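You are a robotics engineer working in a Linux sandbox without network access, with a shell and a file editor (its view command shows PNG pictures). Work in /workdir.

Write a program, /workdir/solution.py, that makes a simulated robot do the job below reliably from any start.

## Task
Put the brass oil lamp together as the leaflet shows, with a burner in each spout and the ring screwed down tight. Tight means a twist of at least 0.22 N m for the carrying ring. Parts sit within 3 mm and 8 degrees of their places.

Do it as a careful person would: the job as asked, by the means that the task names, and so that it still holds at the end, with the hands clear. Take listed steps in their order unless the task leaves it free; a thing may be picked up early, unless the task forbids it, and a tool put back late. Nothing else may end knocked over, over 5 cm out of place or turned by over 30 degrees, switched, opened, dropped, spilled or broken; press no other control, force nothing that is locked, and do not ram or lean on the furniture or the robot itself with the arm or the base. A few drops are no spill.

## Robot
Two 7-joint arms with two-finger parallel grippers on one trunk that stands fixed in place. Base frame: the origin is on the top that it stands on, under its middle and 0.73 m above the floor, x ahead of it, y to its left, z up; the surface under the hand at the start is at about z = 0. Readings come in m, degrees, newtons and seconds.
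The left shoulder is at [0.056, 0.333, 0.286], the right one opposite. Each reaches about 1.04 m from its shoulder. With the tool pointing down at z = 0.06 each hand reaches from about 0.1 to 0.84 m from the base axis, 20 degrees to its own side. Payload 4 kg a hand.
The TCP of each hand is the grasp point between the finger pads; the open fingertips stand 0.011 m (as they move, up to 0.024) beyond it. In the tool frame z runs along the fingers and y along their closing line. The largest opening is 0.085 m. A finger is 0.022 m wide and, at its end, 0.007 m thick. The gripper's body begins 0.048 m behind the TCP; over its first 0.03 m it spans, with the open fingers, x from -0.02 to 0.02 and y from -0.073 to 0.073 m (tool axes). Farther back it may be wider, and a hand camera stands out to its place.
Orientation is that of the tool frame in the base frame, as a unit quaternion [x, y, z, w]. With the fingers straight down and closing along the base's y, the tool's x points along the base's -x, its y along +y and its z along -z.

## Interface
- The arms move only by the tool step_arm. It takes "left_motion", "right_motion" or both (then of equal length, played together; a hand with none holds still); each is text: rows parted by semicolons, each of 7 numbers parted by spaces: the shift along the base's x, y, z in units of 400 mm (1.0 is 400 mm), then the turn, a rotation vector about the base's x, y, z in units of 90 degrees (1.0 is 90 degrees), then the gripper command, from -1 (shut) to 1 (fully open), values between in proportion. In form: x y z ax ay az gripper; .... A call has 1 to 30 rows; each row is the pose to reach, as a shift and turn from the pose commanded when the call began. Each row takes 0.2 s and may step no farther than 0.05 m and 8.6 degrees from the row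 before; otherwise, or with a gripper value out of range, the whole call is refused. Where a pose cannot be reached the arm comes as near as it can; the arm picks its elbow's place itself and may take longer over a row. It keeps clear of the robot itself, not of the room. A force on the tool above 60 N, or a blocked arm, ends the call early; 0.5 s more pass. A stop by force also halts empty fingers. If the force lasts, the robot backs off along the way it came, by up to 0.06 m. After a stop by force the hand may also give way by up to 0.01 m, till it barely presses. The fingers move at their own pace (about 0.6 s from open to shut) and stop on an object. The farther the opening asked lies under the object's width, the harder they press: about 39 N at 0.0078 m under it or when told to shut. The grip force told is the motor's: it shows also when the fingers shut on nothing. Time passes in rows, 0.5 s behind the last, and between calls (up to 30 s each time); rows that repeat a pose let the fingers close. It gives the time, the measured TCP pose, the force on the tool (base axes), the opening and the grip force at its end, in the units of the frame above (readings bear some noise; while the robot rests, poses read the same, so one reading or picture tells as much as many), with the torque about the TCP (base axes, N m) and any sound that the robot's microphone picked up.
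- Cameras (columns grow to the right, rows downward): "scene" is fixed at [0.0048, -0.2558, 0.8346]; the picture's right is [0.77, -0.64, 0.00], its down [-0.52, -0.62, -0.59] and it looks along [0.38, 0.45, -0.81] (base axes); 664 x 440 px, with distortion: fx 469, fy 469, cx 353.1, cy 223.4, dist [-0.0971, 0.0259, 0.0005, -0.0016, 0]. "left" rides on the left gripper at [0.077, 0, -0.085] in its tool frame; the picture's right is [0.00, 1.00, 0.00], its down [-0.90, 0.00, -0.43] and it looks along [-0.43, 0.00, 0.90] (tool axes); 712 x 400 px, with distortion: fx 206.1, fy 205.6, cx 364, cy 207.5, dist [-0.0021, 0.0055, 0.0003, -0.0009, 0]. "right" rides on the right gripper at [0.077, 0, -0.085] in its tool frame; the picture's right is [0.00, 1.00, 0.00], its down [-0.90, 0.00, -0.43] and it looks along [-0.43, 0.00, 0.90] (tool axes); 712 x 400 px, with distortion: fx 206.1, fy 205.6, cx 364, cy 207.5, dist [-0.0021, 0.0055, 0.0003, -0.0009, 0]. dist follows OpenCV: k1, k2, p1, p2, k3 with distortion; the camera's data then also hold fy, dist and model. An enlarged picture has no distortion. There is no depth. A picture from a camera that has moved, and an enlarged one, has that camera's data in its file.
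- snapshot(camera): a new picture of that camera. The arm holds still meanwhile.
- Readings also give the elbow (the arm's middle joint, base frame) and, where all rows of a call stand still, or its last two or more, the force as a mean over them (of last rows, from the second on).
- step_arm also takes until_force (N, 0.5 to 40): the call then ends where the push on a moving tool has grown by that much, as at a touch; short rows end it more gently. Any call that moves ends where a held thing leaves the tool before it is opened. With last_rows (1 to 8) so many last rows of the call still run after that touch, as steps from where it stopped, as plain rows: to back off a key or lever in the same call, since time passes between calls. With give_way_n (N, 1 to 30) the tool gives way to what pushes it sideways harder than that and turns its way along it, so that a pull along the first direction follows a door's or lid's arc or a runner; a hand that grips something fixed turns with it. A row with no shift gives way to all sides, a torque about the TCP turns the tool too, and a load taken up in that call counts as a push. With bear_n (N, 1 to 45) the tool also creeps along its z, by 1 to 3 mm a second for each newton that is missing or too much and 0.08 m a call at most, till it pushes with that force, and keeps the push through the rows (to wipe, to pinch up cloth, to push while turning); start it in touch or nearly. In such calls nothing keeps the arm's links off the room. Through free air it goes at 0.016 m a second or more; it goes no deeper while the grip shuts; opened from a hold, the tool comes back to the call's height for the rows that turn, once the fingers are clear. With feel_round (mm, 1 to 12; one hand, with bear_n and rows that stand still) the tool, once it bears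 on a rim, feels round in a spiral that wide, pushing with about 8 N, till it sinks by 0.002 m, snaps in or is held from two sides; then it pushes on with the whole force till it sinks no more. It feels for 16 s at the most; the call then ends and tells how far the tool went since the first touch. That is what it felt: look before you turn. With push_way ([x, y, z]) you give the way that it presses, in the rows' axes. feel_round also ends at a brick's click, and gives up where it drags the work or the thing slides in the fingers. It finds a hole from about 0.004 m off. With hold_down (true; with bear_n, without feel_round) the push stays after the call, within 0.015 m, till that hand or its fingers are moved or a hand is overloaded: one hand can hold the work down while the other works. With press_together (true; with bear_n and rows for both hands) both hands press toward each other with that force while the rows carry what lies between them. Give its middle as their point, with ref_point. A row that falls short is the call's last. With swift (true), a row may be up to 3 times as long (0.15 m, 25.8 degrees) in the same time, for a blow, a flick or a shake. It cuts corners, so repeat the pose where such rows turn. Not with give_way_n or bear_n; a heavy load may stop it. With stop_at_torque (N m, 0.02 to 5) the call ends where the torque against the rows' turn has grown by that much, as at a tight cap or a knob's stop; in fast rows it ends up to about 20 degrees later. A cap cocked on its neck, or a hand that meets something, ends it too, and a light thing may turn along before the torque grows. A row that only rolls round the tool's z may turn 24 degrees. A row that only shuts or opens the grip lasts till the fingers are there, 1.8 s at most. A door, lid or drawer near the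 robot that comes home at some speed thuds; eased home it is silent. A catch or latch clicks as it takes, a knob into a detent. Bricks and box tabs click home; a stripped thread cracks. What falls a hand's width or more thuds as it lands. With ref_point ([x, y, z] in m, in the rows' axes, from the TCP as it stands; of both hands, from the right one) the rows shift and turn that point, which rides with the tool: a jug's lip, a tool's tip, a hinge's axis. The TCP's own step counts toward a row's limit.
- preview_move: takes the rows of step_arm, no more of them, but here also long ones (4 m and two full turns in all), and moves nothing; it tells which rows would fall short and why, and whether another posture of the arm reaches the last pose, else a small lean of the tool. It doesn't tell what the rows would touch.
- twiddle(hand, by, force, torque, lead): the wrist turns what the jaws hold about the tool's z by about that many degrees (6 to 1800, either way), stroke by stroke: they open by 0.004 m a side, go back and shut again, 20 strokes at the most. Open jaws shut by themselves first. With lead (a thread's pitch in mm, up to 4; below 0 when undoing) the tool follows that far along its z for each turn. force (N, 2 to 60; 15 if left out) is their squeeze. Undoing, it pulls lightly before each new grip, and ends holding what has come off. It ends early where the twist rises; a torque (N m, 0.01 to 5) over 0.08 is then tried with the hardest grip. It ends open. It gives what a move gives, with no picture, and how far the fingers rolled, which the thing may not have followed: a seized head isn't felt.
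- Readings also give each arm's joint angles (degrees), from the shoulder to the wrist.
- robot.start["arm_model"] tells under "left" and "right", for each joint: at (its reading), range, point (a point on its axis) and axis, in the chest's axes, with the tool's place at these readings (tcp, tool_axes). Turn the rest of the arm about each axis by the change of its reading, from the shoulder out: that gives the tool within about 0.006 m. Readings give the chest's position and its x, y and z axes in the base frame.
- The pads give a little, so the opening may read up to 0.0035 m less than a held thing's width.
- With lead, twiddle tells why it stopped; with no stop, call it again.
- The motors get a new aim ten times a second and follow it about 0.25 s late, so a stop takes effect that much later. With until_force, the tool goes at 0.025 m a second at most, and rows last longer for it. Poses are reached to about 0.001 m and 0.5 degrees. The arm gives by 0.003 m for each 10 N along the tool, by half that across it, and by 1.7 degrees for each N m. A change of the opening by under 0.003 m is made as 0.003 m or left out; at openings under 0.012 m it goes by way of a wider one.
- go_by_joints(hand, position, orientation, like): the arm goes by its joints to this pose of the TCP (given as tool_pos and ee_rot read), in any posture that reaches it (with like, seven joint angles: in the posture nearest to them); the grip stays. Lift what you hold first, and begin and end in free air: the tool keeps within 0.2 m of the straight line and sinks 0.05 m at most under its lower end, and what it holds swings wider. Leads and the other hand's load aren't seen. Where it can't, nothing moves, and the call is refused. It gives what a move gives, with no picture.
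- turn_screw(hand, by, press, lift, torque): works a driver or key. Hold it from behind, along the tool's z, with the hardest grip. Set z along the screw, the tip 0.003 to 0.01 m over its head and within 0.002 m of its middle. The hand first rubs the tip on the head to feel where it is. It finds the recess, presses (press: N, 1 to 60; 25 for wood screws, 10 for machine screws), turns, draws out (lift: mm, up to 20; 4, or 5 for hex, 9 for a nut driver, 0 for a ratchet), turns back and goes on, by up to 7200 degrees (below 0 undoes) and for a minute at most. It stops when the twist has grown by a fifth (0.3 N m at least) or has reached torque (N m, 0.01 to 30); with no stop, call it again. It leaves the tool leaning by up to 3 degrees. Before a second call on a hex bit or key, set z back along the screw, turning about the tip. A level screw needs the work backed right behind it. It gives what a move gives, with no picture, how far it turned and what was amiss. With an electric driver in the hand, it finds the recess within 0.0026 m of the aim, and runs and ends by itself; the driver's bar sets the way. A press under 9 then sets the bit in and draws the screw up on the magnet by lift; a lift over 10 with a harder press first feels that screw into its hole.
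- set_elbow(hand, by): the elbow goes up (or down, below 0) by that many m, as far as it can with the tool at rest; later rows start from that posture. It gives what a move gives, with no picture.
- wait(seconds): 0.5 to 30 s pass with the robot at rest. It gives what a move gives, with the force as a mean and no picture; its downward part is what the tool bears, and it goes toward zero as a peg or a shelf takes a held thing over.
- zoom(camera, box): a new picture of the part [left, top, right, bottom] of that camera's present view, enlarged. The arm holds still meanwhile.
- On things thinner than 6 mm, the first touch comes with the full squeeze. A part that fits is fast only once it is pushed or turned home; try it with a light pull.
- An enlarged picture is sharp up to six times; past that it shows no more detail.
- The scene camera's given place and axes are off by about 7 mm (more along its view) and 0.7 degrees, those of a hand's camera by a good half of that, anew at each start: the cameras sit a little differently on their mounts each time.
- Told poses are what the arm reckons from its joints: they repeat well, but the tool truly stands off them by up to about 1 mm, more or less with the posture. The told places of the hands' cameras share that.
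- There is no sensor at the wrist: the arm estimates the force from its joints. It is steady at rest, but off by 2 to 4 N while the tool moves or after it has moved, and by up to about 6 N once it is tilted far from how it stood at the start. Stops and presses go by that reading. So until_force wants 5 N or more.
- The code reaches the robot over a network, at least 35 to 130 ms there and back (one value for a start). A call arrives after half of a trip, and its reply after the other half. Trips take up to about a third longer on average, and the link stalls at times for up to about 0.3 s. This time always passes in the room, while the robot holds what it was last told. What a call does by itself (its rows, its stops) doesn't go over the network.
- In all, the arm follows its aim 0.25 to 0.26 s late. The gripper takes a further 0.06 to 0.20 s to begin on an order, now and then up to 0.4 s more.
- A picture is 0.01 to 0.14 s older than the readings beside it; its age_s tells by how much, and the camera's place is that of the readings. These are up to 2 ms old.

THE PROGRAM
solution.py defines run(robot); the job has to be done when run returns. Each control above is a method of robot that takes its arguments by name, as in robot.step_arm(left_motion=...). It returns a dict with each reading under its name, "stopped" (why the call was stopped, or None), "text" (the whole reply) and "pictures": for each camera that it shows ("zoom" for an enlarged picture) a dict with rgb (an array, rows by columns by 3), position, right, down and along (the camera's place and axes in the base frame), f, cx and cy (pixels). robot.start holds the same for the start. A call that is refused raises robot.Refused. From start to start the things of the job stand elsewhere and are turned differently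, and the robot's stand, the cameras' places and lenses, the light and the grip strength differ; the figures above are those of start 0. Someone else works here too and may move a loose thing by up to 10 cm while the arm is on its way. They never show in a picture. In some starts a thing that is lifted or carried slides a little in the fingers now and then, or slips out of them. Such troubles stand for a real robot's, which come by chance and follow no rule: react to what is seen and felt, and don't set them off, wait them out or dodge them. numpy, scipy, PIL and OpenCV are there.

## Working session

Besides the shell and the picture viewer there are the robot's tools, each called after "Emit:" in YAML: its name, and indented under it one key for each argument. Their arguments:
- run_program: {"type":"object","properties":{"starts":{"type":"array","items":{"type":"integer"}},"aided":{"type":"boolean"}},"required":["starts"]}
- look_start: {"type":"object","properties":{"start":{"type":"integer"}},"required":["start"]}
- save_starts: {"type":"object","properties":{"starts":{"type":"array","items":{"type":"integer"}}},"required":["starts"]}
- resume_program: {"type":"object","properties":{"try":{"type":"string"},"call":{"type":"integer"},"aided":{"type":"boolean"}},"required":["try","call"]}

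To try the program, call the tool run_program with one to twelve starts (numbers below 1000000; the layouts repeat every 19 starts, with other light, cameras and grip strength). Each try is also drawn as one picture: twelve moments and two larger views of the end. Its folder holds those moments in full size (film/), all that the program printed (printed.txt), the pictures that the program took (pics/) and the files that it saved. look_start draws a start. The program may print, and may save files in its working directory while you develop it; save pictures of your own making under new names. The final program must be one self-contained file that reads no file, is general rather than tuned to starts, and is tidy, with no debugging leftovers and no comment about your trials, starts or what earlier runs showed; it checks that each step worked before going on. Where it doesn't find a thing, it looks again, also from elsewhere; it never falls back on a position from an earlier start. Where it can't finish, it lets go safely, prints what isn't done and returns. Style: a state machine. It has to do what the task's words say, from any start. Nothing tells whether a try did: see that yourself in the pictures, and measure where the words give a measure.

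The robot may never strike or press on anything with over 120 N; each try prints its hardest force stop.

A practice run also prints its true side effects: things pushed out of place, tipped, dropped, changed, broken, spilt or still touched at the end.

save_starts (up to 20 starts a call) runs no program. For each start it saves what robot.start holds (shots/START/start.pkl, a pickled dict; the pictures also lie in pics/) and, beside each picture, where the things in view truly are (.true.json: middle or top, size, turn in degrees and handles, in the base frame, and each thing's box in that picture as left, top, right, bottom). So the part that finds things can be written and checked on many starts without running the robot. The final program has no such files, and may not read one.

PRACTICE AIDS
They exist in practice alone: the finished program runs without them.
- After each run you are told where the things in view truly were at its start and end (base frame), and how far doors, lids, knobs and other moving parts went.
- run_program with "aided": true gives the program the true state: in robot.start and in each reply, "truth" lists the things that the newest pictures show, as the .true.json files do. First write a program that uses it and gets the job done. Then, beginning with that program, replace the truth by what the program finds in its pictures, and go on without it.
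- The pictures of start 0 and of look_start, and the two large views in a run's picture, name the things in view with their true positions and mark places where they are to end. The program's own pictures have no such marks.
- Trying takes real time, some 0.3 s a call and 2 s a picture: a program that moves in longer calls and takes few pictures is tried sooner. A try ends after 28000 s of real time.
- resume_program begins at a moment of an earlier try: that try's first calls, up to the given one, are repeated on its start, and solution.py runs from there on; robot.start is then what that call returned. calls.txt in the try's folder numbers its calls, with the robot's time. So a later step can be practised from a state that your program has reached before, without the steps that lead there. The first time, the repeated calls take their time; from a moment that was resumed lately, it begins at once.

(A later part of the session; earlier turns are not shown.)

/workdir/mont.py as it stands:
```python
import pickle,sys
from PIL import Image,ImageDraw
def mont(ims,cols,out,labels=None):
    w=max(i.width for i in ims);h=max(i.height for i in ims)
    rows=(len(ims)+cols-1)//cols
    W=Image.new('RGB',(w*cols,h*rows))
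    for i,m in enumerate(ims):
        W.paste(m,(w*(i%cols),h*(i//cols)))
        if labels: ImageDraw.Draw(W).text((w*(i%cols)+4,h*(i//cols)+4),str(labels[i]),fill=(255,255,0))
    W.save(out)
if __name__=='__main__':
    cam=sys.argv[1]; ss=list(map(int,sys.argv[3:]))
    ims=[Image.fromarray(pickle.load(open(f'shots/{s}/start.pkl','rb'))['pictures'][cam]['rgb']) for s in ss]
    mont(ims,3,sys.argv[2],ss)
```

```bash
cd /workdir && cat src/m2_models.py && cat src/m3_vision.py
```

```text
# ---------------------------------------------------------------- the things of the job (mm)

SPOUT_REACH, SPOUT_TOP = 66, 33
QUARTERS = [turn("z", 90 * k) for k in range(4)]
HALVES = QUARTERS[::2]

SHAPES = dict(
    foot=[(0, 0), (62, 0), (62, 5), (52, 6), (47, 16), (18, 31), (10, 41), (15, 44.5), (9, 50), (17, 68), (10, 88), (16, 93), (16, 100), (4, 100), (4, 207), (3.7, 207.3), (3.7, 220.5), (2.8, 222), (0, 222)],
    font=[(4.5, 0), (14.5, 0), (15, 3), (26, 11), (26, 30.5), (23.5, 37), (19, 40.5), (22, 43), (22, 46), (4.5, 46)],
    arm=[(24, 10), (48, 12), (59, 16), (59, 28.5), (24, 28.5)],
    spout=[(0, 14), (5.5, 14), (10, 20), (10, 33), (6.5, 33), (5, 31), (5, 21), (0, 21)],
    burner=[(0, 0), (2.7, 0), (4.5, 3), (4.5, 10), (8, 10), (8, 12), (7, 13), (7, 24), (8, 25.5), (8, 27), (3, 29.5), (0, 29.5)],
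    dome=[(4.5, 0), (22, 0), (22, 3), (18, 10), (8, 15.5), (11.3, 20), (11.3, 33), (8, 37), (10.5, 40), (4.5, 40)],
    hub=[(4.5, 0), (12, 0), (12, 2.5), (11, 3.5), (11, 18.5), (12, 19.5), (12, 22), (4.5, 22)],
    shield=[(0, 1.4), (16, 8), (24, 27), (24, 45), (10, 42.2), (0, 48), (-10, 42.2), (-24, 45), (-24, 27), (-16, 8)],
    socket=[(4.2, 0), (10.5, 0), (10.5, 4), (8.5, 6), (8.5, 18), (5, 22), (0, 22), (0, 16), (4.2, 16)],
    loop=[(13, -4), (22, -4), (22, 4), (13, 4)],
    branch=[(10, 12), (28, 8), (45, 15), (64, 15)],
)


def build(s):
    path = [(x, 0, z) for x, z in s["branch"]]
    return dict(
        foot=Model("foot", [Solid(s["foot"])], 0, stands=True),
        font=Model("font", [Solid(s["font"])] + [Solid(s["arm"], 6, q) for q in QUARTERS]
                   + [Solid(s["spout"], None, q @ pose((SPOUT_REACH * MM, 0, 0))) for q in QUARTERS], 4),
        burner=Model("burner", [Solid(s["burner"]), bar((0, 0, 29), (0, 0, 34), 2.7, seen=False)], 0, 0.5 * MM),
        dome=Model("dome", [Solid(s["dome"])], 0),
        shade=Model("shade holder", [Solid(s["hub"])]
                    + [Solid(s["shield"], 1, h @ pose((64 * MM, 0, 0)) @ turn("z", 90)) for h in HALVES]
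                    + [bar(a, b, 2.3, h) for h in HALVES for a, b in zip(path, path[1:])], 2),
        ring=Model("ring", [Solid(s["socket"]), Solid(s["loop"], None, pose((0, 0, 41 * MM)) @ turn("x", 90))], 2))



M = build(SHAPES)
FOOT, FONT, BURNER, DOME, SHADE, RING = M.values()


def board(name, pegs):
    return Model(name, [block((-125, 125), (-80, 80), (0, 16))]
                 + [bar((x, y, 15), (x, y, 26), 3.2, seen=False) for x, y in pegs], 2, 3 * MM, "wood", True)


BURNER_BOARD = board("burner board", [(60, 0), (-70, -50)])
PEGGED_BOARD = board("pegged board", [(85, 0), (-30, 0)])
LEAFLET = Model("leaflet", [Solid([(-96, 0), (-93, 0), (55, 263), (52, 265)], 210),
                            Solid([(-90, 0), (96, 0), (96, 4), (54, 255)], 208, seen=False)], 1, 4 * MM, "paper", True,
                beside=np.array([(-110, y, 0) for y in range(-210, 211, 35)]
                                + [(-96 + 0.56 * z, y, z) for y in (-228, 228) for z in range(0, 160, 30)]) * MM)
MAST = Body(Model("mast", [bar((0, 0, 0), (0, 0, 100), 52), block((-40, 35), (-100, 100), (70, 130)),
                           bar((0, 0, 0), (0, 0, 900), 30)], gap=20 * MM), np.eye(4))
PEDESTALS = [Body(Model("arm", [bar((0, 0, 0), (0, 0, 220), 49), bar((0, 0, 180), (0, 0, 335), 75)], gap=20 * MM),
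                  pose((0.06, y, 0))) for y in (-0.33, 0.33)]
ANYTHING = Body(Model("anything", [block((100, 800), (-600, 600), (0, 270))], gap=50 * MM), np.eye(4))


# ---------------------------------------------------------------- pictures

def ramp(values, low, high):
    return np.clip((values - low) / (high - low), 0, 1)


def hues(rgb):
    """Red against green, and green against blue, as logarithms."""
    r, g, b = np.moveaxis(np.log(cv2.GaussianBlur(rgb.astype(np.float32), (0, 0), 0.8) + 6), -1, 0)
    return r - g, g - b


def table_hue(rgb):
    """The table is the greenest thing in sight: its hue tells the camera's colour cast."""
    red, yellow = hues(rgb)
    green = red < np.percentile(red, 12) + 0.04
    return float(np.median(red[green])), float(np.median(yellow[green]))


def stuff_masks(rgb, cast):
    """How much each pixel looks like brass, wood and paper, 0 to 1."""
    red, yellow = (hue - table for hue, table in zip(hues(rgb), cast))
    gold = yellow - 0.55 * red
    glint = ramp(rgb[..., 0], 225, 248) * ramp(yellow, 0.0, 0.08) * ramp(red, 0.05, 0.1)
    return dict(brass=np.maximum(ramp(gold, 0.2, 0.42) * ramp(red, 0.02, 0.1), glint),
                wood=ramp(red, 0.25, 0.35), paper=ramp(gold, -0.04, -0.1))


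class View:
    """An enlarged picture with the pose of its camera.  doubt: how far that pose may be off, against other views."""

    def __init__(self, picture, mount, cast, doubt=0.2 * MM):
        self.rgb = picture["rgb"].astype(np.float32)
        self.masks = stuff_masks(self.rgb, cast)
        self.f, self.centre = picture["f"], np.array([picture["cx"], picture["cy"]])
        self.size = np.array(self.rgb.shape[1::-1])
        axes = np.array([picture[k] for k in ("right", "down", "along")]).T
        self.told = pose(picture["position"], Rotation.from_matrix(axes).as_matrix())
        self.camera = self.told @ mount
        self.doubt = doubt
        self.blockers = []

    @property
    def eye(self):
        return self.camera[:3, 3]

    def project(self, points):
        local = (points - self.eye) @ self.camera[:3, :3]
        return self.centre + self.f * local[..., :2] / np.maximum(local[..., 2:], 1e-3)

    def rays(self, pixels):
        flat = (np.asarray(pixels, float) - self.centre) / self.f
        return np.insert(flat, 2, 1, axis=-1) @ self.camera[:3, :3].T

    def shows(self, pixels, border=0):
        return ((pixels >= border) & (pixels <= self.size - 1 - border)).all(-1)

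    def scale(self, point):
        """Pixels per m at that point."""
        return self.f / max((point - self.eye) @ self.camera[:3, 2], 1e-3)


def visible_edges(view, body, others=(), creases=True, spacing=4.0):
    """The body's edges as the view shows them: points, pixels, outward normals, is-outline."""
    points, tangents, first, second = np.moveaxis(body.model.edges, 1, 0)
    eye = carry(inverse(body.pose), view.eye)
    sight = eye - points
    front1, front2 = np.einsum("ij,ij->i", first, sight) > 0, np.einsum("ij,ij->i", second, sight) > 0
    outline = front1 != front2
    sharp = front1 & front2 & (np.einsum("ij,ij->i", first, second) < 0.3) & creases
    keep = np.flatnonzero(outline | sharp)
    world = carry(body.pose, points[keep])
    pixels = view.project(world)
    inside = view.shows(pixels, 3)
    keep, world, pixels = keep[inside], world[inside], pixels[inside]
    if len(keep):
        free = ~body.model.hides(points[keep], eye)
        keep, world, pixels = keep[free], world[free], pixels[free]
        few = thinned(pixels, spacing)
        for other in [*others, *view.blockers]:
            few = few[~other.hides(world[few], view.eye)]
        keep, world, pixels = keep[few], world[few], pixels[few]
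    axes = body.pose[:3, :3].T
    along = view.project(world + tangents[keep] @ axes * 1e-4) - pixels
    normals = unit(along[:, ::-1] * [1, -1])
    outward = view.project(world + (first[keep] + second[keep]) @ axes * 1e-4) - pixels
    normals *= np.where(np.einsum("ij,ij->i", normals, outward) < 0, -1, 1)[:, None]
    return world, pixels, normals, outline[keep], keep


@dataclass
class Matches:
    """For each edge point: how its pixel moves with the body, and the edges that the picture offers."""
    slopes: np.ndarray
    offsets: np.ndarray
    scores: np.ndarray
    outline: np.ndarray
    scale: float


def match_edges(view, body, reach, others=(), creases=True):
    """Searches along the normals of the predicted edges, reach m to either side."""
    scale = view.scale(body.middle)
    world, pixels, normals, outline, keep = visible_edges(view, body, others, creases)
    if len(world) < 4:
        return Matches(np.zeros((0, 6)), np.zeros((0, 4)), np.zeros((0, 4)), np.zeros(0, bool), scale)
    span = int(np.clip(reach * scale, 3, 90)) + 4
    steps = np.arange(-span, span + 0.25, 0.5)
    lines = pixels[:, None] + steps[:, None] * normals[:, None]
    aside = (normals[:, ::-1] * [1, -1])[:, None]

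    def sample(image):
        return np.mean([cv2.remap(image, (lines + k * aside).astype(np.float32), None, cv2.INTER_LINEAR,
                                  borderMode=cv2.BORDER_REPLICATE) for k in (-1.2, 0, 1.2)], axis=0)

    colour, stuff = sample(view.rgb), sample(view.masks[body.model.stuff])
    change = np.linalg.norm(ndimage.gaussian_filter1d(colour, 1.6, axis=1, order=1), axis=2)
    level = ndimage.uniform_filter1d(colour.mean(2), 9, axis=1) + 30
    peak = np.zeros(change.shape, bool)
    peak[:, 8:-8] = ((change >= np.roll(change, 1, 1)) & (change > np.roll(change, -1, 1)))[:, 8:-8]
    stuff = ndimage.uniform_filter1d(stuff, 5, axis=1)
    inner, outer = np.roll(stuff, 5, 1), np.roll(stuff, -5, 1)
    kind = 0.25 * np.maximum(inner, outer) * creases + outline[:, None] * np.maximum(inner - outer, 0)
    score = ramp(change / level, 0.004, 0.03) * kind * peak * view.shows(lines, 2)
    best = np.argsort(-score, axis=1)[:, :4]
    before, at, after = (np.take_along_axis(change, np.clip(best + k, 0, len(steps) - 1), 1) for k in (-1, 0, 1))
    offsets = steps[best] + 0.25 * (after - before) / np.maximum(2 * at - before - after, 1e-6)
    local = (world - view.eye) @ view.camera[:3, :3]
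    pull = np.c_[normals, -np.einsum("ij,ij->i", normals, local[:, :2]) / local[:, 2]] * view.f / local[:, 2:]
    pull = pull @ view.camera[:3, :3].T @ body.pose[:3, :3]
    slopes = np.c_[pull, np.cross(carry(inverse(body.pose), world), pull)]
    out = Matches(slopes, offsets, np.take_along_axis(score, best, 1), outline, scale)
    out.keep = keep
    return out


def solve_matches(matches, slopes, reach, stiffness, pull):
    """Step that brings the predicted edges onto the pictured ones, against a spring; and its information."""
    offsets, scores = (np.concatenate([getattr(m, k) for m in matches]) for k in ("offsets", "scores"))
    scale = np.concatenate([np.full(len(m.scores), m.scale) for m in matches])
    slopes = np.concatenate(slopes)
    step = np.zeros(len(pull))
    for width in np.geomspace(reach, reach / 4, 7):
        width = np.maximum(width * scale, 1.0)[:, None]
        misses = offsets - (slopes @ step)[:, None]
        likely = scores * np.exp(-0.5 * (misses / width) ** 2)
        weights = likely * likely.max(1, keepdims=True) / (likely.sum(1, keepdims=True) + 1e-6) / (4 + width ** 2)
        information = (slopes * weights.sum(1)[:, None]).T @ slopes + stiffness
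        step = np.linalg.solve(information, slopes.T @ (weights * offsets).sum(1) + pull)
    return step, information


def agreement(matches):
    """Share of the predicted outline that has a pictured edge right on it."""
    hits = [((np.abs(m.offsets) < max(1.5, 0.3 * MM * m.scale)) & (m.scores > 0.05)).any(1)[m.outline] for m in matches]
    hits = np.concatenate(hits)
    return hits.mean() if len(hits) >= 12 else 0.0


def leeway(shifts, turns):
    """How far a fit may stray: along three axes (mm) and about them (degrees)."""
    return np.r_[np.multiply(shifts, np.ones(3)) * MM, np.radians(turns) * np.ones(3)]


LOOSE, ON_TABLE = leeway(15, 20), leeway((20, 20, 1), (0.2, 0.2, 10))


def fit_pose(views, body, reach, slack=None, others=(), frame=None):
    """Moves the body onto its edges in the views, straying by about slack in the frame.  Also gives the agreement."""
    slack = (ON_TABLE if body.model.stands else LOOSE) if slack is None else slack
    frame = pose(body.middle) if frame is None else frame
    stiffness = np.diag(np.concatenate([slack, *([view.doubt] * 2 for view in views)]) ** -2.0)
    home, change, offsets = inverse(frame) @ body.pose, np.eye(4), np.zeros((len(views), 2))

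    def matched(reach):
        return [match_edges(view, Body(body.model, shifted(frame @ change @ home, view.camera[:3, :2] @ offset)),
                            reach, others, reach * view.scale(body.middle) < 12) for view, offset in zip(views, offsets)]

    for now in np.geomspace(reach, 0.5 * MM, 3 + int(np.log2(reach / MM + 1) * 1.5)):
        matches, slopes = matched(now), []
        for k, (view, match) in enumerate(zip(views, matches)):
            own = np.zeros((len(match.slopes), len(views), 2))
            own[:, k] = match.slopes[:, :3] @ (frame @ change @ home)[:3, :3].T @ view.camera[:3, :2]
            slopes.append(np.c_[match.slopes @ adjoint(inverse(change @ home)), own.reshape(-1, offsets.size)])
        step, _ = solve_matches(matches, slopes, now, stiffness, -stiffness @ np.r_[step_of(change), offsets.ravel()])
        change, offsets = twist(step[:6]) @ change, offsets + step[6:].reshape(-1, 2)
    return Body(body.model, frame @ change @ home), agreement(matched(0.5 * MM))


def fit_mount(views, foot, others=()):
    """Finds how one hand's camera truly sits, from views of the foot, which stands upright on the table."""
    slack = np.r_[[5 * MM] * 3, [np.radians(0.5)] * 3, 0.02, 0.02]
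    stiffness = np.diag(1 / slack ** 2)
    foot, mount = Body(foot.model, pose((*foot.pose[:2, 3], 0))), np.eye(4)
    for reach in np.geomspace(12 * MM, 0.7 * MM, 10):
        for view in views:
            view.camera = view.told @ mount
        matches = [match_edges(view, foot, reach, others, reach < 2 * MM) for view in views]
        slopes = [np.c_[-m.slopes @ adjoint(inverse(foot.pose) @ view.camera), m.slopes[:, :2]]
                  for m, view in zip(matches, views)]
        step, _ = solve_matches(matches, slopes, reach, stiffness, stiffness @ np.r_[-step_of(mount), 0, 0])
        mount = mount @ twist(step[:6])
        foot.pose = foot.pose @ pose((*step[6:], 0))
    for view in views:
        view.camera = view.told @ mount
    return mount, foot, agreement([match_edges(view, foot, 0.7 * MM, others) for view in views])


# ---------------------------------------------------------------- finding things

TABLE_AREA = np.array([[0.02, -0.62], [0.78, 0.62]])
UNKNOWN = 0.3


def silhouette(view, bodies):
    mask = np.zeros(view.size[::-1], np.uint8)
    for body in bodies:
        for piece in (piece for solid in body.model.solids for piece in solid.pieces()):
            pixels = view.project(carry(body.pose, piece)).clip(-2e4, 2e4)
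            cv2.fillConvexPoly(mask, cv2.convexHull(np.round(pixels).astype(np.int32)), 1)
    return mask


class Evidence:
    """For each view, how far every pixel lies from stuff that the known bodies do not account for."""

    def __init__(self, views, stuff, known):
        self.views, self.gaps = views, []
        for view in views:
            covered = cv2.dilate(silhouette(view, known), np.ones((7, 7), np.uint8)) > 0
            seen = view.masks[stuff] > 0.4
            gaps = cv2.distanceTransform((~seen | covered).astype(np.uint8), cv2.DIST_L2, 3) * view.eye[2] / view.f
            gaps[covered & seen] = gaps[[0, -1]] = gaps[:, [0, -1]] = -1
            self.gaps.append(gaps.astype(np.float32))

    def at(self, points, tolerance):
        """How well the views bear out stuff at these points, 0 to 1.  It takes two views to be sure."""
        total = count = 0
        for view, gaps in zip(self.views, self.gaps):
            pixels = (view.project(points) + 0.5).clip(0, view.size - 1).astype(np.int32)
            gap = gaps[pixels[..., 1], pixels[..., 0]]
            total, count = total + (gap >= 0) / (1 + np.square(gap / tolerance)), count + (gap >= 0)
        return (total + 0.3 * np.maximum(2 - count, 0)) / np.maximum(count, 2)

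    def seeds(self, model, count, area, rng):
        """Random resting poses that put some point of the model where the stuff is seen: axes and places."""
        tilts = rng.uniform(0, 180, count) * (rng.random(count) < (0 if model.stands else 0.8))
        spins = rng.uniform(0, 360, (2, count))
        axes = Rotation.from_euler("ZYZ", np.c_[spins[0], tilts, spins[1]], degrees=True).as_matrix()
        points = rng.permutation(model.sparse)[:64] @ np.swapaxes(axes, 1, 2)
        anchors = points[np.arange(count), rng.integers(64, size=count)]
        lifts = 0 if model.stands else rng.choice([0, 0.008, 0.016], count) - points[..., 2].min(1)
        heights, spots = anchors[:, 2] + lifts, np.full((count, 3), -1.0)
        for k, (view, gaps) in enumerate(zip(self.views, self.gaps)):
            rays = view.rays(np.argwhere(gaps == 0)[:, ::-1])
            rays = rays[within(view.eye - view.eye[2] * rays / rays[:, 2:], area + [[-0.05], [0.05]])]
            if len(rays):
                own = slice(k, None, len(self.views))
                rays = rng.choice(rays, len(spots[own]))
                spots[own] = view.eye + rays * ((heights[own] - view.eye[2]) / rays[:, 2])[:, None]
        good = within(spots - anchors, area) & (self.at(spots, 4 * MM) > 0.7)
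        return axes[good], (spots - anchors)[good]


def within(points, area):
    return ((points[..., :2] > area[0]) & (points[..., :2] < area[1])).all(-1)


def varied_best(scores, kinds, penalty):
    """Order of falling score, where each further one of a kind counts for less."""
    order = np.argsort(-scores)
    kinds = np.unique(kinds[order], axis=0, return_inverse=True)[1].ravel()
    by_kind = np.argsort(kinds, kind="stable")
    ranks = np.empty(len(order))
    ranks[by_kind] = np.arange(len(order)) - np.searchsorted(kinds[by_kind], kinds[by_kind])
    return order[np.argsort(penalty * np.log1p(ranks) - scores[order])]


def likely_poses(evidence, model, area, rng):
    """Poses that lie best within the evidence, by random search."""
    axes, places = evidence.seeds(model, 30000, area, rng)
    if not len(axes):
        return []
    samples = rng.permutation(model.sparse)[:100]
    free = np.array([1, 1, 0, 0, 0, 1]) if model.stands else np.ones(6)

    def scored(axes, places, count, tolerance):
        points = samples[:count] @ np.swapaxes(axes, -1, -2) + places[..., None, :]
        scores = evidence.at(points, tolerance).mean(-1)
        if model.beside is not None:
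            scores -= 0.5 * evidence.at(model.beside @ np.swapaxes(axes, -1, -2) + places[..., None, :], 2 * MM).mean(-1)
        return scores + 20 * np.minimum(points[..., 2].min(-1) + 3 * MM, 0)

    scores = scored(axes, places, 24, 0.15 * model.radius)
    for keep, spread in zip(np.geomspace(500, 50, 12).astype(int), np.geomspace(0.15, 0.03, 12)):
        kinds = np.c_[(places + axes @ model.middle)[:, :2] / 0.05, axes[:, :, 2] * 1.2].round()
        order = varied_best(scores, kinds, 0.04)[:keep]
        axes, places = axes[order], places[order]
        steps = rng.normal(size=(len(axes), 10, 6)) * free * spread * np.repeat([0.7 * model.radius, 1.3], 3)
        steps[:, 0] = 0
        turned = Rotation.from_rotvec(steps[..., 3:].reshape(-1, 3)).as_matrix().reshape(-1, 10, 3, 3) @ axes[:, None]
        moved = places[:, None] + steps[..., :3] + (axes[:, None] - turned) @ model.middle
        scores = scored(turned, moved, 40 if keep > 150 else 100, max(spread * model.radius, 1.5 * MM))
        best = np.arange(len(axes)), scores.argmax(1)
        axes, places, scores = turned[best], moved[best], scores[best]
    return [Body(model, pose(places[k], axes[k])) for k in np.argsort(-scores)]


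def misfit(body, other):
    """How far, at most, the one body's surface lies from the other's."""
    return other.distance(carry(body.pose, body.model.sparse)).max()


def around(body, reach):
    return body.middle[:2] + [[-reach], [reach]]


def best_match(model, evidence, known, rng, area):
    fits, tried = [(None, 0)], []
    for guess in likely_poses(evidence, model, area, rng):
        if len(fits) > 10 or fits[-1][1] > 0.82:
            break
        if all(misfit(guess, other) > 0.12 * model.radius for other in tried):
            body, agrees = fit_pose(evidence.views, guess, 0.02 * model.radius ** 0.5, others=known)
            cover = evidence.at(carry(body.pose, model.sparse), 2 * MM).mean()
            if DEBUG: print('   ', model.name, body.middle * 1e3, '%.0f' % tilt_of(body.pose), '%.2f %.2f' % (agrees, cover))
            tried += [guess, body]
            fits.append((body, agrees * ramp(cover, 0.3, 0.45)))
    return max(fits, key=lambda fit: fit[1])


def find(model, views, known, rng, area=TABLE_AREA):
    """The best match for one more thing of this model in the views, or None."""
    evidence = Evidence(views, model.stuff, known)
    fits = [best_match(model, evidence, known, rng, area)]
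    if 0 < fits[0][1] < 0.8:
        fits.append(best_match(model, evidence, known, rng, around(fits[0][0], 0.5 * model.radius + 0.015)))
    body, agrees = max(fits, key=lambda fit: fit[1])
    return body if agrees > 0.5 else None


DEBUG = False
```

```bash
cd /workdir && cat src/m4_arms.py
```

```text
# ---------------------------------------------------------------- the robot's reach and shape

UPPER_ARM, FOREARM, WRIST = 0.4208, 0.3143, 0.3095
SHOULDERS = {"left": np.array([0.06, 0.333, 0.286]), "right": np.array([0.06, -0.333, 0.286])}
JOINT_SIGNS = {"left": np.array([-1, 1, 1, 1, 1, 1, 1]), "right": np.array([1, 1, -1, 1, -1, 1, -1])}
JOINT_LIMITS = np.array([175, 126, 175, 145, 175, 117, 175])
SWIVELS = np.arange(-50, 51, 10) + 0.01
FLANGE = np.diag([-1.0, -1.0, 1.0])
LENS = pose((0.077, 0, -0.085), [[0, -0.9018, -0.4321], [1, 0, 0], [0, -0.4321, 0.9018]])
PICTURE_SIZE, PICTURE_CENTRE, PICTURE_FOCUS = np.array([712, 400]), np.array([364, 207]), 206
WIDEST = 0.085
HIGH = 0.42
FELL_SHORT = "out of reach"


class Trouble(Exception):
    """A step did not work out; the job has to look again and try anew."""


def pointing(heading, lean=0.0, roll=0.0):
    """Tool that points down, leaning towards the heading; with no roll its camera trails behind."""
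    return turn("z", heading) @ turn("y", 180 - lean) @ turn("z", roll)


def tool_at(hand, joints):
    angles = np.radians(joints) * JOINT_SIGNS[hand]
    upper = Rotation.from_euler("ZYZ", angles[:, :3])
    lower = upper * Rotation.from_euler("Y", angles[:, 3:4])
    axes = (lower * Rotation.from_euler("ZYZ", angles[:, 4:])).as_matrix()
    tools = np.tile(np.eye(4), (len(joints), 1, 1))
    tools[:, :3, :3] = axes @ FLANGE
    tools[:, :3, 3] = SHOULDERS[hand] + UPPER_ARM * upper.apply(UP) + FOREARM * lower.apply(UP) + WRIST * axes[:, :, 2]
    return tools


def ball_joint(axes, flip):
    return (np.arctan2(axes[..., 1, 2] * flip, axes[..., 0, 2] * flip), np.arccos(np.clip(axes[..., 2, 2], -1, 1)) * flip,
            np.arctan2(axes[..., 2, 1] * flip, -axes[..., 2, 0] * flip))


def postures(hand, tools):
    """Joint angles for each tool pose, over elbow swivels and both wrist flips, and how awkward each is."""
    span = (tools[:, :3, 3] - WRIST * tools[:, :3, 2] - SHOULDERS[hand])[:, None]
    length = np.linalg.norm(span, axis=-1, keepdims=True)
    way = span / length
    raised = unit(UP - way[..., 2:] * way)
    ahead = np.clip((UPPER_ARM ** 2 - FOREARM ** 2 + length ** 2) / (2 * length), 0, UPPER_ARM - 1e-6)
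    swivel = np.radians(SWIVELS)[:, None]
    elbow = ahead * way + np.sqrt(UPPER_ARM ** 2 - ahead ** 2) * (np.cos(swivel) * raised + np.sin(swivel) * np.cross(way, raised))
    hinge = unit(np.cross(elbow, span))
    upper, lower = (np.stack([np.cross(hinge, z), hinge, z], -1) for z in (unit(elbow), unit(span - elbow)))
    shoulder = ball_joint(upper, np.where(upper[..., 2, 0] <= 0, 1, -1))
    bend = np.arccos(np.clip((upper[..., 2] * lower[..., 2]).sum(-1), -1, 1))
    wrist = np.swapaxes(lower, -1, -2) @ tools[:, None, :3, :3] @ FLANGE
    joints = np.concatenate([np.stack([*shoulder, bend, *ball_joint(wrist, flip)], -1) for flip in (1, -1)], 1)
    joints = np.degrees(joints) * JOINT_SIGNS[hand]
    spare = np.minimum((JOINT_LIMITS - np.abs(joints)).min(-1), joints[..., 3] - 12)
    strain = np.tile(SWIVELS / 40, 2) ** 2 + 4 * ramp(spare, 25, 5) ** 2 + ramp(np.abs(joints[..., 5]), 25, 0)
    return joints, np.where(spare > 4, strain, np.inf)


def strain_along(hand, tools):
    """Awkwardness of holding one kind of posture through the poses along the last axis of tools."""
    joints, strain = postures(hand, tools.reshape(-1, 4, 4))
    joints, strain = joints.reshape(*tools.shape[:-2], -1, 7), strain.reshape(*tools.shape[:-2], -1)
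    wraps = (np.abs(np.diff(joints[..., 4:], axis=-3)) > 120).any(-1).any(-2)
    return np.where(wraps, np.inf, strain.max(-2))


def filled(x, y, z, radius):
    """Balls (middle and radius) that fill a box."""
    lines = [np.linspace(low + radius, high - radius, int(np.ceil((high - low) / radius / 1.8 - 0.12)))
             if high - low > 2 * radius else [(low + high) / 2] for low, high in (x, y, z)]
    return np.stack(np.meshgrid(*lines, radius), -1).reshape(-1, 4)


def strung(start, end, half, radius):
    """Balls that fill a link of the gripper between two points (y, z), half wide along x."""
    count = int(np.linalg.norm(np.subtract(end, start)) / radius / 1.2) + 2
    return np.concatenate([filled((-half, half), (y, y), (z, z), radius) for y, z in np.linspace(start, end, count)])


def fingertip(width):
    """How far the fingers reach beyond the TCP at this opening."""
    return np.sqrt(0.057 ** 2 - (width / 2 - 0.0052) ** 2) - 0.0321


def gripper_balls(width):
    half, tip = width / 2 / MM, fingertip(width) / MM
    pivot, knuckle = np.array([half + 8, tip - 44]), np.array([57 + half / 8, -64 - half * 0.56])
    finger = np.concatenate([
        filled((-11, 11), (half, half + 6.5), (tip - 37, tip), 2),
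        filled((-11, 11), (half + 6.5, half + 13.5), (tip - 39, tip - 7), 3.5),
        strung((13, -76), pivot, 20, 7), strung(pivot, pivot + (17, -5), 14, 7), strung(pivot + (17, -5), knuckle, 14, 8)])
    body = [filled((-20, 20), (-24, 24), (-80, -48), 8), filled((-30, 30), (-50, 50), (-104, -74), 13),
            filled((-56, -30), (-17, 17), (-122, -82), 12), filled((68, 98), (-15, 15), (-116, -84), 12),
            filled((30, 80), (-13, 13), (-134, -102), 13), filled((25, 80), (-47, 47), (-180, -136), 17),
            filled((0, 0), (0, 0), (-200, -80), 41), filled((0, 0), (0, 0), (-365, -130), 52)]
    return np.concatenate([finger, finger * (1, -1, 1, 1), *body]) * MM


def balls_of(body):
    """The body's surface as balls of no size, in the frame that its pose is given in."""
    return np.insert(carry(body.pose, body.model.sparse), 3, 0, axis=1)


def clearance(tools, balls, bodies, far=0.03):
    """For each tool pose, how far the balls stay from the table and the bodies (up to far)."""
    points = balls[:, :3] @ np.swapaxes(tools[:, :3, :3], 1, 2) + tools[:, None, :3, 3]
    radii = np.broadcast_to(balls[:, 3], points.shape[:2])
    gaps = np.minimum(points[..., 2] - radii, far)
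    for body in bodies:
        near = np.nonzero(np.square(points - body.middle).sum(-1) < np.square(body.model.radius + far + radii))
        if len(near[0]):
            gaps[near] = np.minimum(gaps[near], body.distance(points[near]) - radii[near])
    return gaps.min(1)


def line(start, goal, step, degrees=8.0):
    """Poses on the straight way to the goal, without the start."""
    length, angle = apart(start, goal)
    shares = np.linspace(0, 1, int(max(length / step, angle / degrees)) + 2)[1:, None]
    whole = Rotation.from_matrix(goal[:3, :3] @ start[:3, :3].T).as_rotvec()
    tools = np.tile(start, (len(shares), 1, 1))
    tools[:, :3, :3] = Rotation.from_rotvec(shares * whole).as_matrix() @ start[:3, :3]
    tools[:, :3, 3] += shares * (goal - start)[:3, 3]
    return tools


def paced(tools, step, degrees):
    """Picks from closely spaced poses as few as the limits for one row allow."""
    rows, last = [], tools[0]
    for before, tool in zip(tools, tools[1:]):
        length, angle = apart(last, tool)
        if length > step or angle > degrees:
            rows.append(before)
            last = before
    return rows + [tools[-1]]


def sweep(hand, joints, goal_joints):
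    """Closely spaced tool poses while all joints turn evenly."""
    count = int(np.abs(goal_joints - joints).sum() / 1.5) + 2
    return tool_at(hand, np.linspace(joints, goal_joints, count))


def find_route(hand, joints, start, goal, wanted, balls, bodies):
    """Rows from start to goal: up, across and down, as low as is safe.  wanted: strain of each posture at the goal."""
    ends = clearance(np.array([start, goal]), balls, bodies, 6 * MM) - 1.5 * MM
    top = max(start[2, 3], goal[2, 3])
    for level in (None, top, top + 0.06, top + 0.13, top + 0.2, top + 0.28, top + 0.36):
        first, last = (end if level is None else pose((*end[:2, 3], level), end[:3, :3]) for end in (start, goal))
        rise, fall = line(start, first, 8 * MM), line(last, goal, 8 * MM)
        if any(clearance(leg, balls, bodies).min() < least for leg, least in zip((rise, fall), ends)):
            continue
        (leaving, arriving), _ = postures(hand, np.array([first, last]))
        leave = np.abs(leaving - joints)[:, 3:].sum(1) / 40 + np.minimum(strain_along(hand, rise[-1:]), 30)
        arrive = np.maximum(wanted, strain_along(hand, np.array([last, goal])))
        arrive = arrive + np.abs(arriving - leaving[leave.argmin()]).max(1) / 100
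        if not np.isfinite(arrive.min()) or (level is not None and leave.min() > 30):
            continue
        across = sweep(hand, leaving[leave.argmin()], arriving[arrive.argmin()])
        away = np.min([np.linalg.norm(across[:, :3, 3] - end[:3, 3], axis=1) for end in (first, last)], axis=0)
        if (clearance(across[::3], balls, bodies) > np.minimum(ends.min() + 0.3 * away[::3], 0.025)).all():
            return paced(np.concatenate([[start], rise, across, fall]), 0.047, 8.2), arriving[arrive.argmin()]
    return None


class Hand:
    """The gripper and what it holds, as they block the view of the hand's own camera."""

    def __init__(self, tool, width):
        balls = gripper_balls(width)
        balls = balls[balls[:, 2] > -0.07]
        self.middles, self.radii = carry(tool, balls[:, :3]), balls[:, 3] + 1.3 * MM

    def hides(self, points, eye):
        sight, middles = points - eye, self.middles - eye
        length = np.linalg.norm(sight, axis=1, keepdims=True)
        along = sight / length @ middles.T
        return ((np.square(middles).sum(1) - along ** 2 < self.radii ** 2) & (along < length + self.radii)).any(1)


class Arm:
    """One arm with its gripper and camera."""

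    def __init__(self, cell, hand):
        self.cell, self.hand = cell, hand
        self.side = 1 if hand == "left" else -1
        self.opening = WIDEST
        self.held = None
        self.mount, self.cast, self.calibrated = np.eye(4), None, False

    def reading(self, name):
        return np.array(self.cell.readings[f"{self.hand}_{name}"])

    @property
    def tool(self):
        return pose(self.reading("tool_pos"), Rotation.from_quat(self.reading("ee_rot")).as_matrix())

    @property
    def load(self):
        """The held part where it is now."""
        return Body(self.held.model, self.tool @ self.held.pose)

    def balls(self):
        own = gripper_balls(self.reading("width"))
        return own if self.held is None else np.concatenate([own, balls_of(self.held)])

    def follow(self, tools, **guards):
        """Plays the poses as rows; tells why they ended early, if they did."""
        grip = 2 * self.opening / WIDEST - 1
        for first in range(0, len(tools), 30):
            start, part = self.tool, tools[first:first + 30]
            rows = [[*(tool - start)[:3, 3] / 0.4,
                     *Rotation.from_matrix(tool[:3, :3] @ start[:3, :3].T).as_rotvec(degrees=True) / 90, grip]
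                    for tool in part]
            text = "; ".join(" ".join(f"{value:.5f}" for value in row) for row in rows)
            stopped = self.cell.call("step_arm", **{f"{self.hand}_motion": text}, **guards)["stopped"]
            if stopped or not self.is_at(part[-1]):
                return stopped or FELL_SHORT
        return None

    def is_at(self, goal):
        length, angle = apart(self.tool, goal)
        return length < 4 * MM and angle < 2.5

    def slide(self, goal, step=0.02, **guards):
        return self.follow(line(self.tool, goal, step), **guards)

    def set_opening(self, opening):
        self.opening = float(np.clip(opening, 0, WIDEST))
        self.follow([self.tool] * 2)

    def rise(self, level=HIGH):
        if self.tool[2, 3] < level - 0.01:
            self.slide(pose((*self.tool[:2, 3], level), self.tool[:3, :3]), 0.045)

    def jump(self, goal):
        """Goes by the joints, high above everything, into the easiest posture for the goal."""
        joints, strain = postures(self.hand, goal[None])
        try:
            self.cell.call("go_by_joints", hand=self.hand, position=goal[:3, 3].tolist(), like=joints[0, strain.argmin()].tolist(),
                           orientation=Rotation.from_matrix(goal[:3, :3]).as_quat().tolist())
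        except self.cell.robot.Refused as refusal:
            log("jump refused", refusal)

    def unwind(self):
        """Brings a twisted shoulder back to its usual posture."""
        self.rise()
        if self.tool[2, 3] > HIGH - 0.03:
            self.jump(shifted(pointing(180), (*np.clip(self.tool[:2, 3], (0.38, -0.6), (0.5, 0.6)), HIGH)))

    def travel(self, goal, wanted=None):
        """Goes to the goal by a free route.  wanted: the strain of each posture there."""
        wanted = strain_along(self.hand, goal[None]) if wanted is None else wanted
        for again in (False, True):
            if again or (self.held is None and np.abs(self.reading("joint angles")[[0, 2]]).max() > 125):
                self.unwind()
            route = find_route(self.hand, self.reading("joint angles"), self.tool, goal, wanted, self.balls(),
                               self.cell.obstacles())
            if route is None:
                raise Trouble(f"no free route for the {self.hand} arm")
            stopped = self.follow(route[0])
            log("travel", self.hand, len(route[0]), np.round(route[1]), self.reading("joint angles"), stopped)
            if stopped != FELL_SHORT:
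                break
        if stopped:
            raise Trouble(f"the {self.hand} arm did not arrive: {stopped}")

    def travel_to_any(self, goals, costs=0.0, suits=lambda goal: True):
        """Goes to the easiest of these poses that is free and suits."""
        goals, tool = np.array(goals), self.tool
        costs = costs + strain_along(self.hand, goals[:, None]).min(1) + np.linalg.norm(goals - tool, axis=(1, 2))
        balls, obstacles = self.balls(), self.cell.obstacles()
        for k in np.argsort(costs)[:np.isfinite(costs).sum()]:
            if clearance(goals[k][None], balls, obstacles)[0] > 0.02 and suits(goals[k]):
                return self.travel(goals[k])
        raise Trouble(f"no free pose for the {self.hand} arm")

    def _zoom(self, box):
        return self.cell.call("zoom", camera=self.hand, box=[int(side) for side in box])["pictures"]["zoom"]

    def _view(self, picture, doubt):
        record(self, picture)
        self.cast = self.cast or table_hue(picture["rgb"])
        view = View(picture, self.mount, self.cast, doubt)
        view.blockers = [Hand(self.tool, self.reading("width"))]
        return view

    def look(self, point, radius, doubt=0.2 * MM):
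        """Enlarged picture of what lies within the radius of the point."""
        local = carry(inverse(self.tool @ LENS @ self.mount), point)
        depth = max(local[2], 0.02)
        half = np.clip(PICTURE_FOCUS * radius * np.linalg.norm(local) / depth ** 2, 30, 198) * np.array([1.78, 1])
        middle = np.clip(PICTURE_CENTRE + PICTURE_FOCUS * local[:2] / depth, half, PICTURE_SIZE - half)
        return self._view(self._zoom([*middle - half, *middle + half]), doubt)

    def panorama(self):
        """What the camera sees ahead of the fingers, enlarged nearly three times."""
        tiles = [self._zoom((left, top, left + 242, top + 136)) for left in (125, 361) for top in (0, 130)]
        whole = dict(tiles[0], rgb=np.zeros((776, 1400, 3), np.uint8))
        for tile in tiles:
            ratio = whole["f"] / tile["f"]
            warp = np.array([[ratio, 0, whole["cx"] - ratio * tile["cx"]], [0, ratio, whole["cy"] - ratio * tile["cy"]]])
            cv2.warpAffine(tile["rgb"], warp, (1400, 776), whole["rgb"], cv2.INTER_LINEAR, cv2.BORDER_TRANSPARENT)
        return self._view(whole, 1.2 * MM)

    def look_anew(self, body, earlier=(), distance=None):
        """Close view of the body, from another direction than the earlier views."""
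        distance = distance or 0.16 + 1.3 * body.model.radius
        sights = unit(np.array([(side, -0.3, 1) for side in (-0.42, 0, 0.42)]))
        goals = np.array([pose(body.middle) @ pointing(heading, lean, roll) @ pose(-carry(LENS, sight * distance))
                          for heading in range(0, 360, 30) for lean, roll in ((0, 0), (25, 0), (25, 180)) for sight in sights])
        ways = unit((goals @ LENS)[:, :3, 3] - body.middle)
        costs = sum(4 * ramp(ways @ unit(view.eye - body.middle), 0.75, 0.97) for view in earlier)
        others, points = self.cell.obstacles(body), carry(body.pose, body.model.sparse[::8])

        def clear(goal):
            return np.any([other.hides(points, (goal @ LENS)[:3, 3]) for other in others], axis=0).mean() < 0.3

        self.travel_to_any(goals, costs, clear)
        return self.look(body.middle, body.model.radius + 0.012, 0.4 * MM)
```

```bash
cd /workdir && cat src/m5_cell.py src/m9_dev.py src/e8.py dev.py; ls; ls tries* runs* 2>/dev/null | head -50
```

```text
# ---------------------------------------------------------------- the work place

KIT = [FONT, SHADE, DOME, RING] + [BURNER] * 4


class Cell:
    """The robot, and all that is known to stand on the table."""

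    def __init__(self, robot):
        self.robot, self.readings = robot, dict(robot.start)
        self.arms = {hand: Arm(self, hand) for hand in HANDS}
        self.active = None
        self.rng = np.random.default_rng(0)
        self.furniture = []
        self.foot = None
        self.mounted = []
        self.loose = []

    def call(self, name, **arguments):
        self.readings.update(getattr(self.robot, name)(**arguments))
        return self.readings

    def lamp(self):
        return [self.foot, *self.mounted] if self.foot else []

    def obstacles(self, *without):
        bodies = [MAST, *PEDESTALS, *(self.furniture or [ANYTHING]), *self.lamp(), *self.loose]
        return [body for body in bodies if body not in without]

    def park(self, arm):
        arm.travel(shifted(pointing(180 + 45 * arm.side), (0.3, 0.62 * arm.side, 0.38)))

    def park_both(self):
        for arm in self.arms.values():
            arm.rise(0.38)
        for arm in sorted(self.arms.values(), key=lambda arm: -abs(arm.tool[1, 3])):
            self.park(arm)
        self.active = None

    def use(self, hand):
        """One arm works at a time; the other waits beside the table."""
        arm = self.arms[hand]
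        if self.active not in (None, arm):
            self.park(self.active)
        self.active = arm
        return arm

    def panorama_from(self, arm, x, y):
        arm.travel(shifted(pointing(180), (x, y, HIGH)))
        return arm.panorama()

    def calibrate(self, arm):
        """Rolls the hand above the foot, which tells how its camera sits."""
        views, spot = [], self.foot.pose[:3, 3]
        rolls = [shifted(pointing(heading), spot + (0, 0, 0.305)) for heading in range(0, 360, 10)]
        joints = postures(arm.hand, np.array(rolls))[0][:, len(SWIVELS) // 2, 6]
        for angle in (-115, 0, 115):
            arm.travel(rolls[np.abs(joints - angle).argmin()])
            views += [arm.look(spot + (0, 0, 0.03), 0.08), arm.look(spot + (0, 0, 0.19), 0.045)]
        mount, foot, agrees = fit_mount(views, self.foot)
        log("calibrate", arm.hand, fmt(mount), foot.pose[:2, 3], agrees)
        if agrees < 0.75:
            raise Trouble("the foot is not where it was")
        arm.mount, arm.calibrated, self.foot = mount, True, foot

    def find_furniture(self, views):
        found = []
        for model in (LEAFLET, BURNER_BOARD, PEGGED_BOARD):
            body = find(model, views, found + (self.lamp() if model is LEAFLET else []), self.rng)
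            if body is None:
                raise Trouble(f"the {model.name} is not to be seen")
            found.append(body)
        facing = [board.pose @ turn("z", 0 if board.pose[:3, 0] @ found[0].pose[:3, 0] > 0 else 180) for board in found[1:]]
        facing.sort(key=lambda frame: frame[:3, 3] @ found[0].pose[:3, 1])
        self.furniture = [found[0], Body(BURNER_BOARD, facing[0]), Body(PEGGED_BOARD, facing[1])]


import pickle, sys, time, traceback
np.set_printoptions(precision=2, suppress=True, linewidth=200)
PICS, TAG, CELL, T0 = [], [""], [], time.time()
def log(*a): print("%6.1f %4d" % (CELL[0].readings["time_s"] if CELL else 0, time.time() - T0), *a, flush=True)
def fmt(T):
    s = step_of(T); return "%s mm %s deg" % (s[:3] * 1e3, np.degrees(s[3:]))
def record(arm, picture):
    PICS.append(dict(picture, hand=arm.hand, tool=arm.tool, width=float(arm.reading("width")), truth=arm.cell.readings.get("truth"),
                     name=TAG[0], mount=arm.mount, cast=arm.cast, time=arm.cell.readings["time_s"],
                     bodies=[(b.model.name, b.pose.copy()) for b in arm.cell.obstacles()] + ([(arm.held.model.name, arm.load.pose)] if arm.held else [])))
def developed(work):
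    def run(robot):
        sys.stdout = open("log.txt", "w", buffering=1)
        try: work(robot)
        except Exception: traceback.print_exc(file=sys.stdout); print("CRASH", file=sys.__stdout__)
        finally:
            for p in PICS: p["rgb"] = cv2.imencode(".jpg", p["rgb"], [cv2.IMWRITE_JPEG_QUALITY, 97, cv2.IMWRITE_JPEG_SAMPLING_FACTOR, cv2.IMWRITE_JPEG_SAMPLING_FACTOR_444])[1]
            pickle.dump(PICS, open("views.pkl", "wb"))
    return run

@developed
def run(robot):
    c=Cell(robot);CELL.append(c);c.park_both();V=[]
    for h in HANDS:
        a=c.use(h);TAG[0]='pano'
        vs=[c.panorama_from(a,x,a.side*y) for x,y in((0.33,0.33),(0.39,0.11))];V+=vs
        c.foot=c.foot or find(FOOT,vs,[],c.rng);TAG[0]='cal';c.calibrate(a)
        for v in vs: v.camera=v.told@a.mount
    c.find_furniture(V)
    for m in KIT:
        b=find(m,V,[c.furniture[0],c.foot]+c.loose,c.rng);log(m.name,b and (b.middle*1e3,tilt_of(b.pose)))
        if b:c.loose.append(b)
    for k,b in sorted(enumerate(c.loose+[c.foot]),key=lambda kb:kb[1].middle[1]):
        if b.model is BURNER and k>5: continue
        a=c.use('left' if b.middle[1]>0.05 else 'right');vs=[];TAG[0]='%d %s'%(k,b.model.name)
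        try:
          for i in range(6):
            vs.append(a.look_anew(b,vs))
            if i==1 and b.model is not FOOT:
                n=find(b.model,vs,c.obstacles(b,*c.furniture[1:],MAST,*PEDESTALS),c.rng,b.middle[:2]+[[-.05],[.05]])
                if n: b.pose=n.pose
            if i:
                f,g=fit_pose(vs,b,3*MM,others=c.obstacles(b));b.pose=f.pose;log(b.model.name,f.middle*1e3,tilt_of(f.pose),g)
        except Trouble as t: log(t)
from lib import *
import pickle
from PIL import Image
from mont import mont
np.set_printoptions(precision=2,suppress=True,linewidth=170)
def load(run):
    V=pickle.load(open(f"runs/{run}/views.pkl","rb"))
    for v in V:
        if v["rgb"].ndim<3: v["rgb"]=cv2.imdecode(v["rgb"],1)
    return V
def draw(view,bodies,z=1,others=()):
    im=cv2.resize(view.rgb.astype('u1'),None,fx=z,fy=z,interpolation=cv2.INTER_CUBIC)
    for b in bodies:
        e=visible_edges(view,b,[o for o in [*bodies,*others] if o is not b])
        for p,o in zip(e[1],e[3]): cv2.circle(im,tuple(np.round(((p+0.5)*z-0.5)*16).astype(int)),12,(255,0,0) if o else (0,80,255),-1,cv2.LINE_AA,4)
    return Image.fromarray(im)
NAMES={'lamp foot':'foot','lamp font':'font','wick burner':'burner','font dome':'dome','shade holder':'shade','carrying ring':'ring'}
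def truth_of(v,key,near=None):
    c=[t for t in v['truth'] if NAMES.get(t['name'])==key]
    if near is not None: c.sort(key=lambda t:np.linalg.norm(np.array(t['centre'])-near))
    return c[0]
def guess(model,t,views,reach=4*MM,verbose=False):
    """pose from truth (centre,tilt) by trying tilt directions"""
    best=None
    for az in (range(0,360,20) if t['tilt']>3 else [0]):
      for spin in ([0] if model.folds==0 else range(0,360//model.folds,30) if t['tilt']>3 else [t['yaw']]):
        T=turn('z',az)@turn('y',t['tilt'])@turn('z',spin);T[:3,3]=np.array(t['centre'])-T[:3,:3]@model.middle
        b=Body(model,T);pts=carry(T,model.sparse);s=0
        for v in views:
            p=v.project(pts);ok=v.shows(p);p=p[ok].astype(int);s+=cv2.GaussianBlur(v.masks['brass'],(0,0),5)[p[:,1],p[:,0]].sum()
        best=(best or [])+[(s,b)]
    best.sort(key=lambda x:-x[0])
    r=[fit_pose(views,b,reach) for s,b in best[:4]]
    return max(r,key=lambda x:x[1])

def views_of(V,mounts=None,casts=None,doubt=0.2*MM):
    casts=casts or {}
    return [View(v,(mounts or {}).get(v['hand'],np.eye(4)),casts.get(v['hand'],(-0.12,0.12)),doubt) for v in V]
def calibrated(V,M):
    mounts={};casts={}
    for h in HANDS:
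        P=[v for v in V if v['hand']==h and v['name']=='pano'];C=[v for v in V if v['hand']==h and v['name']=='cal']
        if not C: continue
        casts[h]=table_hue((P or C)[0]['rgb']);t=truth_of(C[0],'foot')['centre']
        mounts[h]=fit_mount(views_of(C,None,casts),Body(M['foot'],pose((*t[:2],0))))[0]
    return mounts,casts
build.sh
dev.py
lib.py
mont.py
pics
rect.py
runs
shots
solution.py
src
start0
tab.py
tsearch.py
vw.py
runs:
002_start0
003_start3
004_start0
005_start0
006_start0
007_start0
008_start0
009_start0
010_start0
011_start4
012_start0
013_start1
013_start9
014_start0
014_start1
014_start10
014_start3
014_start4
014_start8
015_start0
015_start10
015_start3
015_start4
016_start12
016_start16
016_start3
016_start4
```

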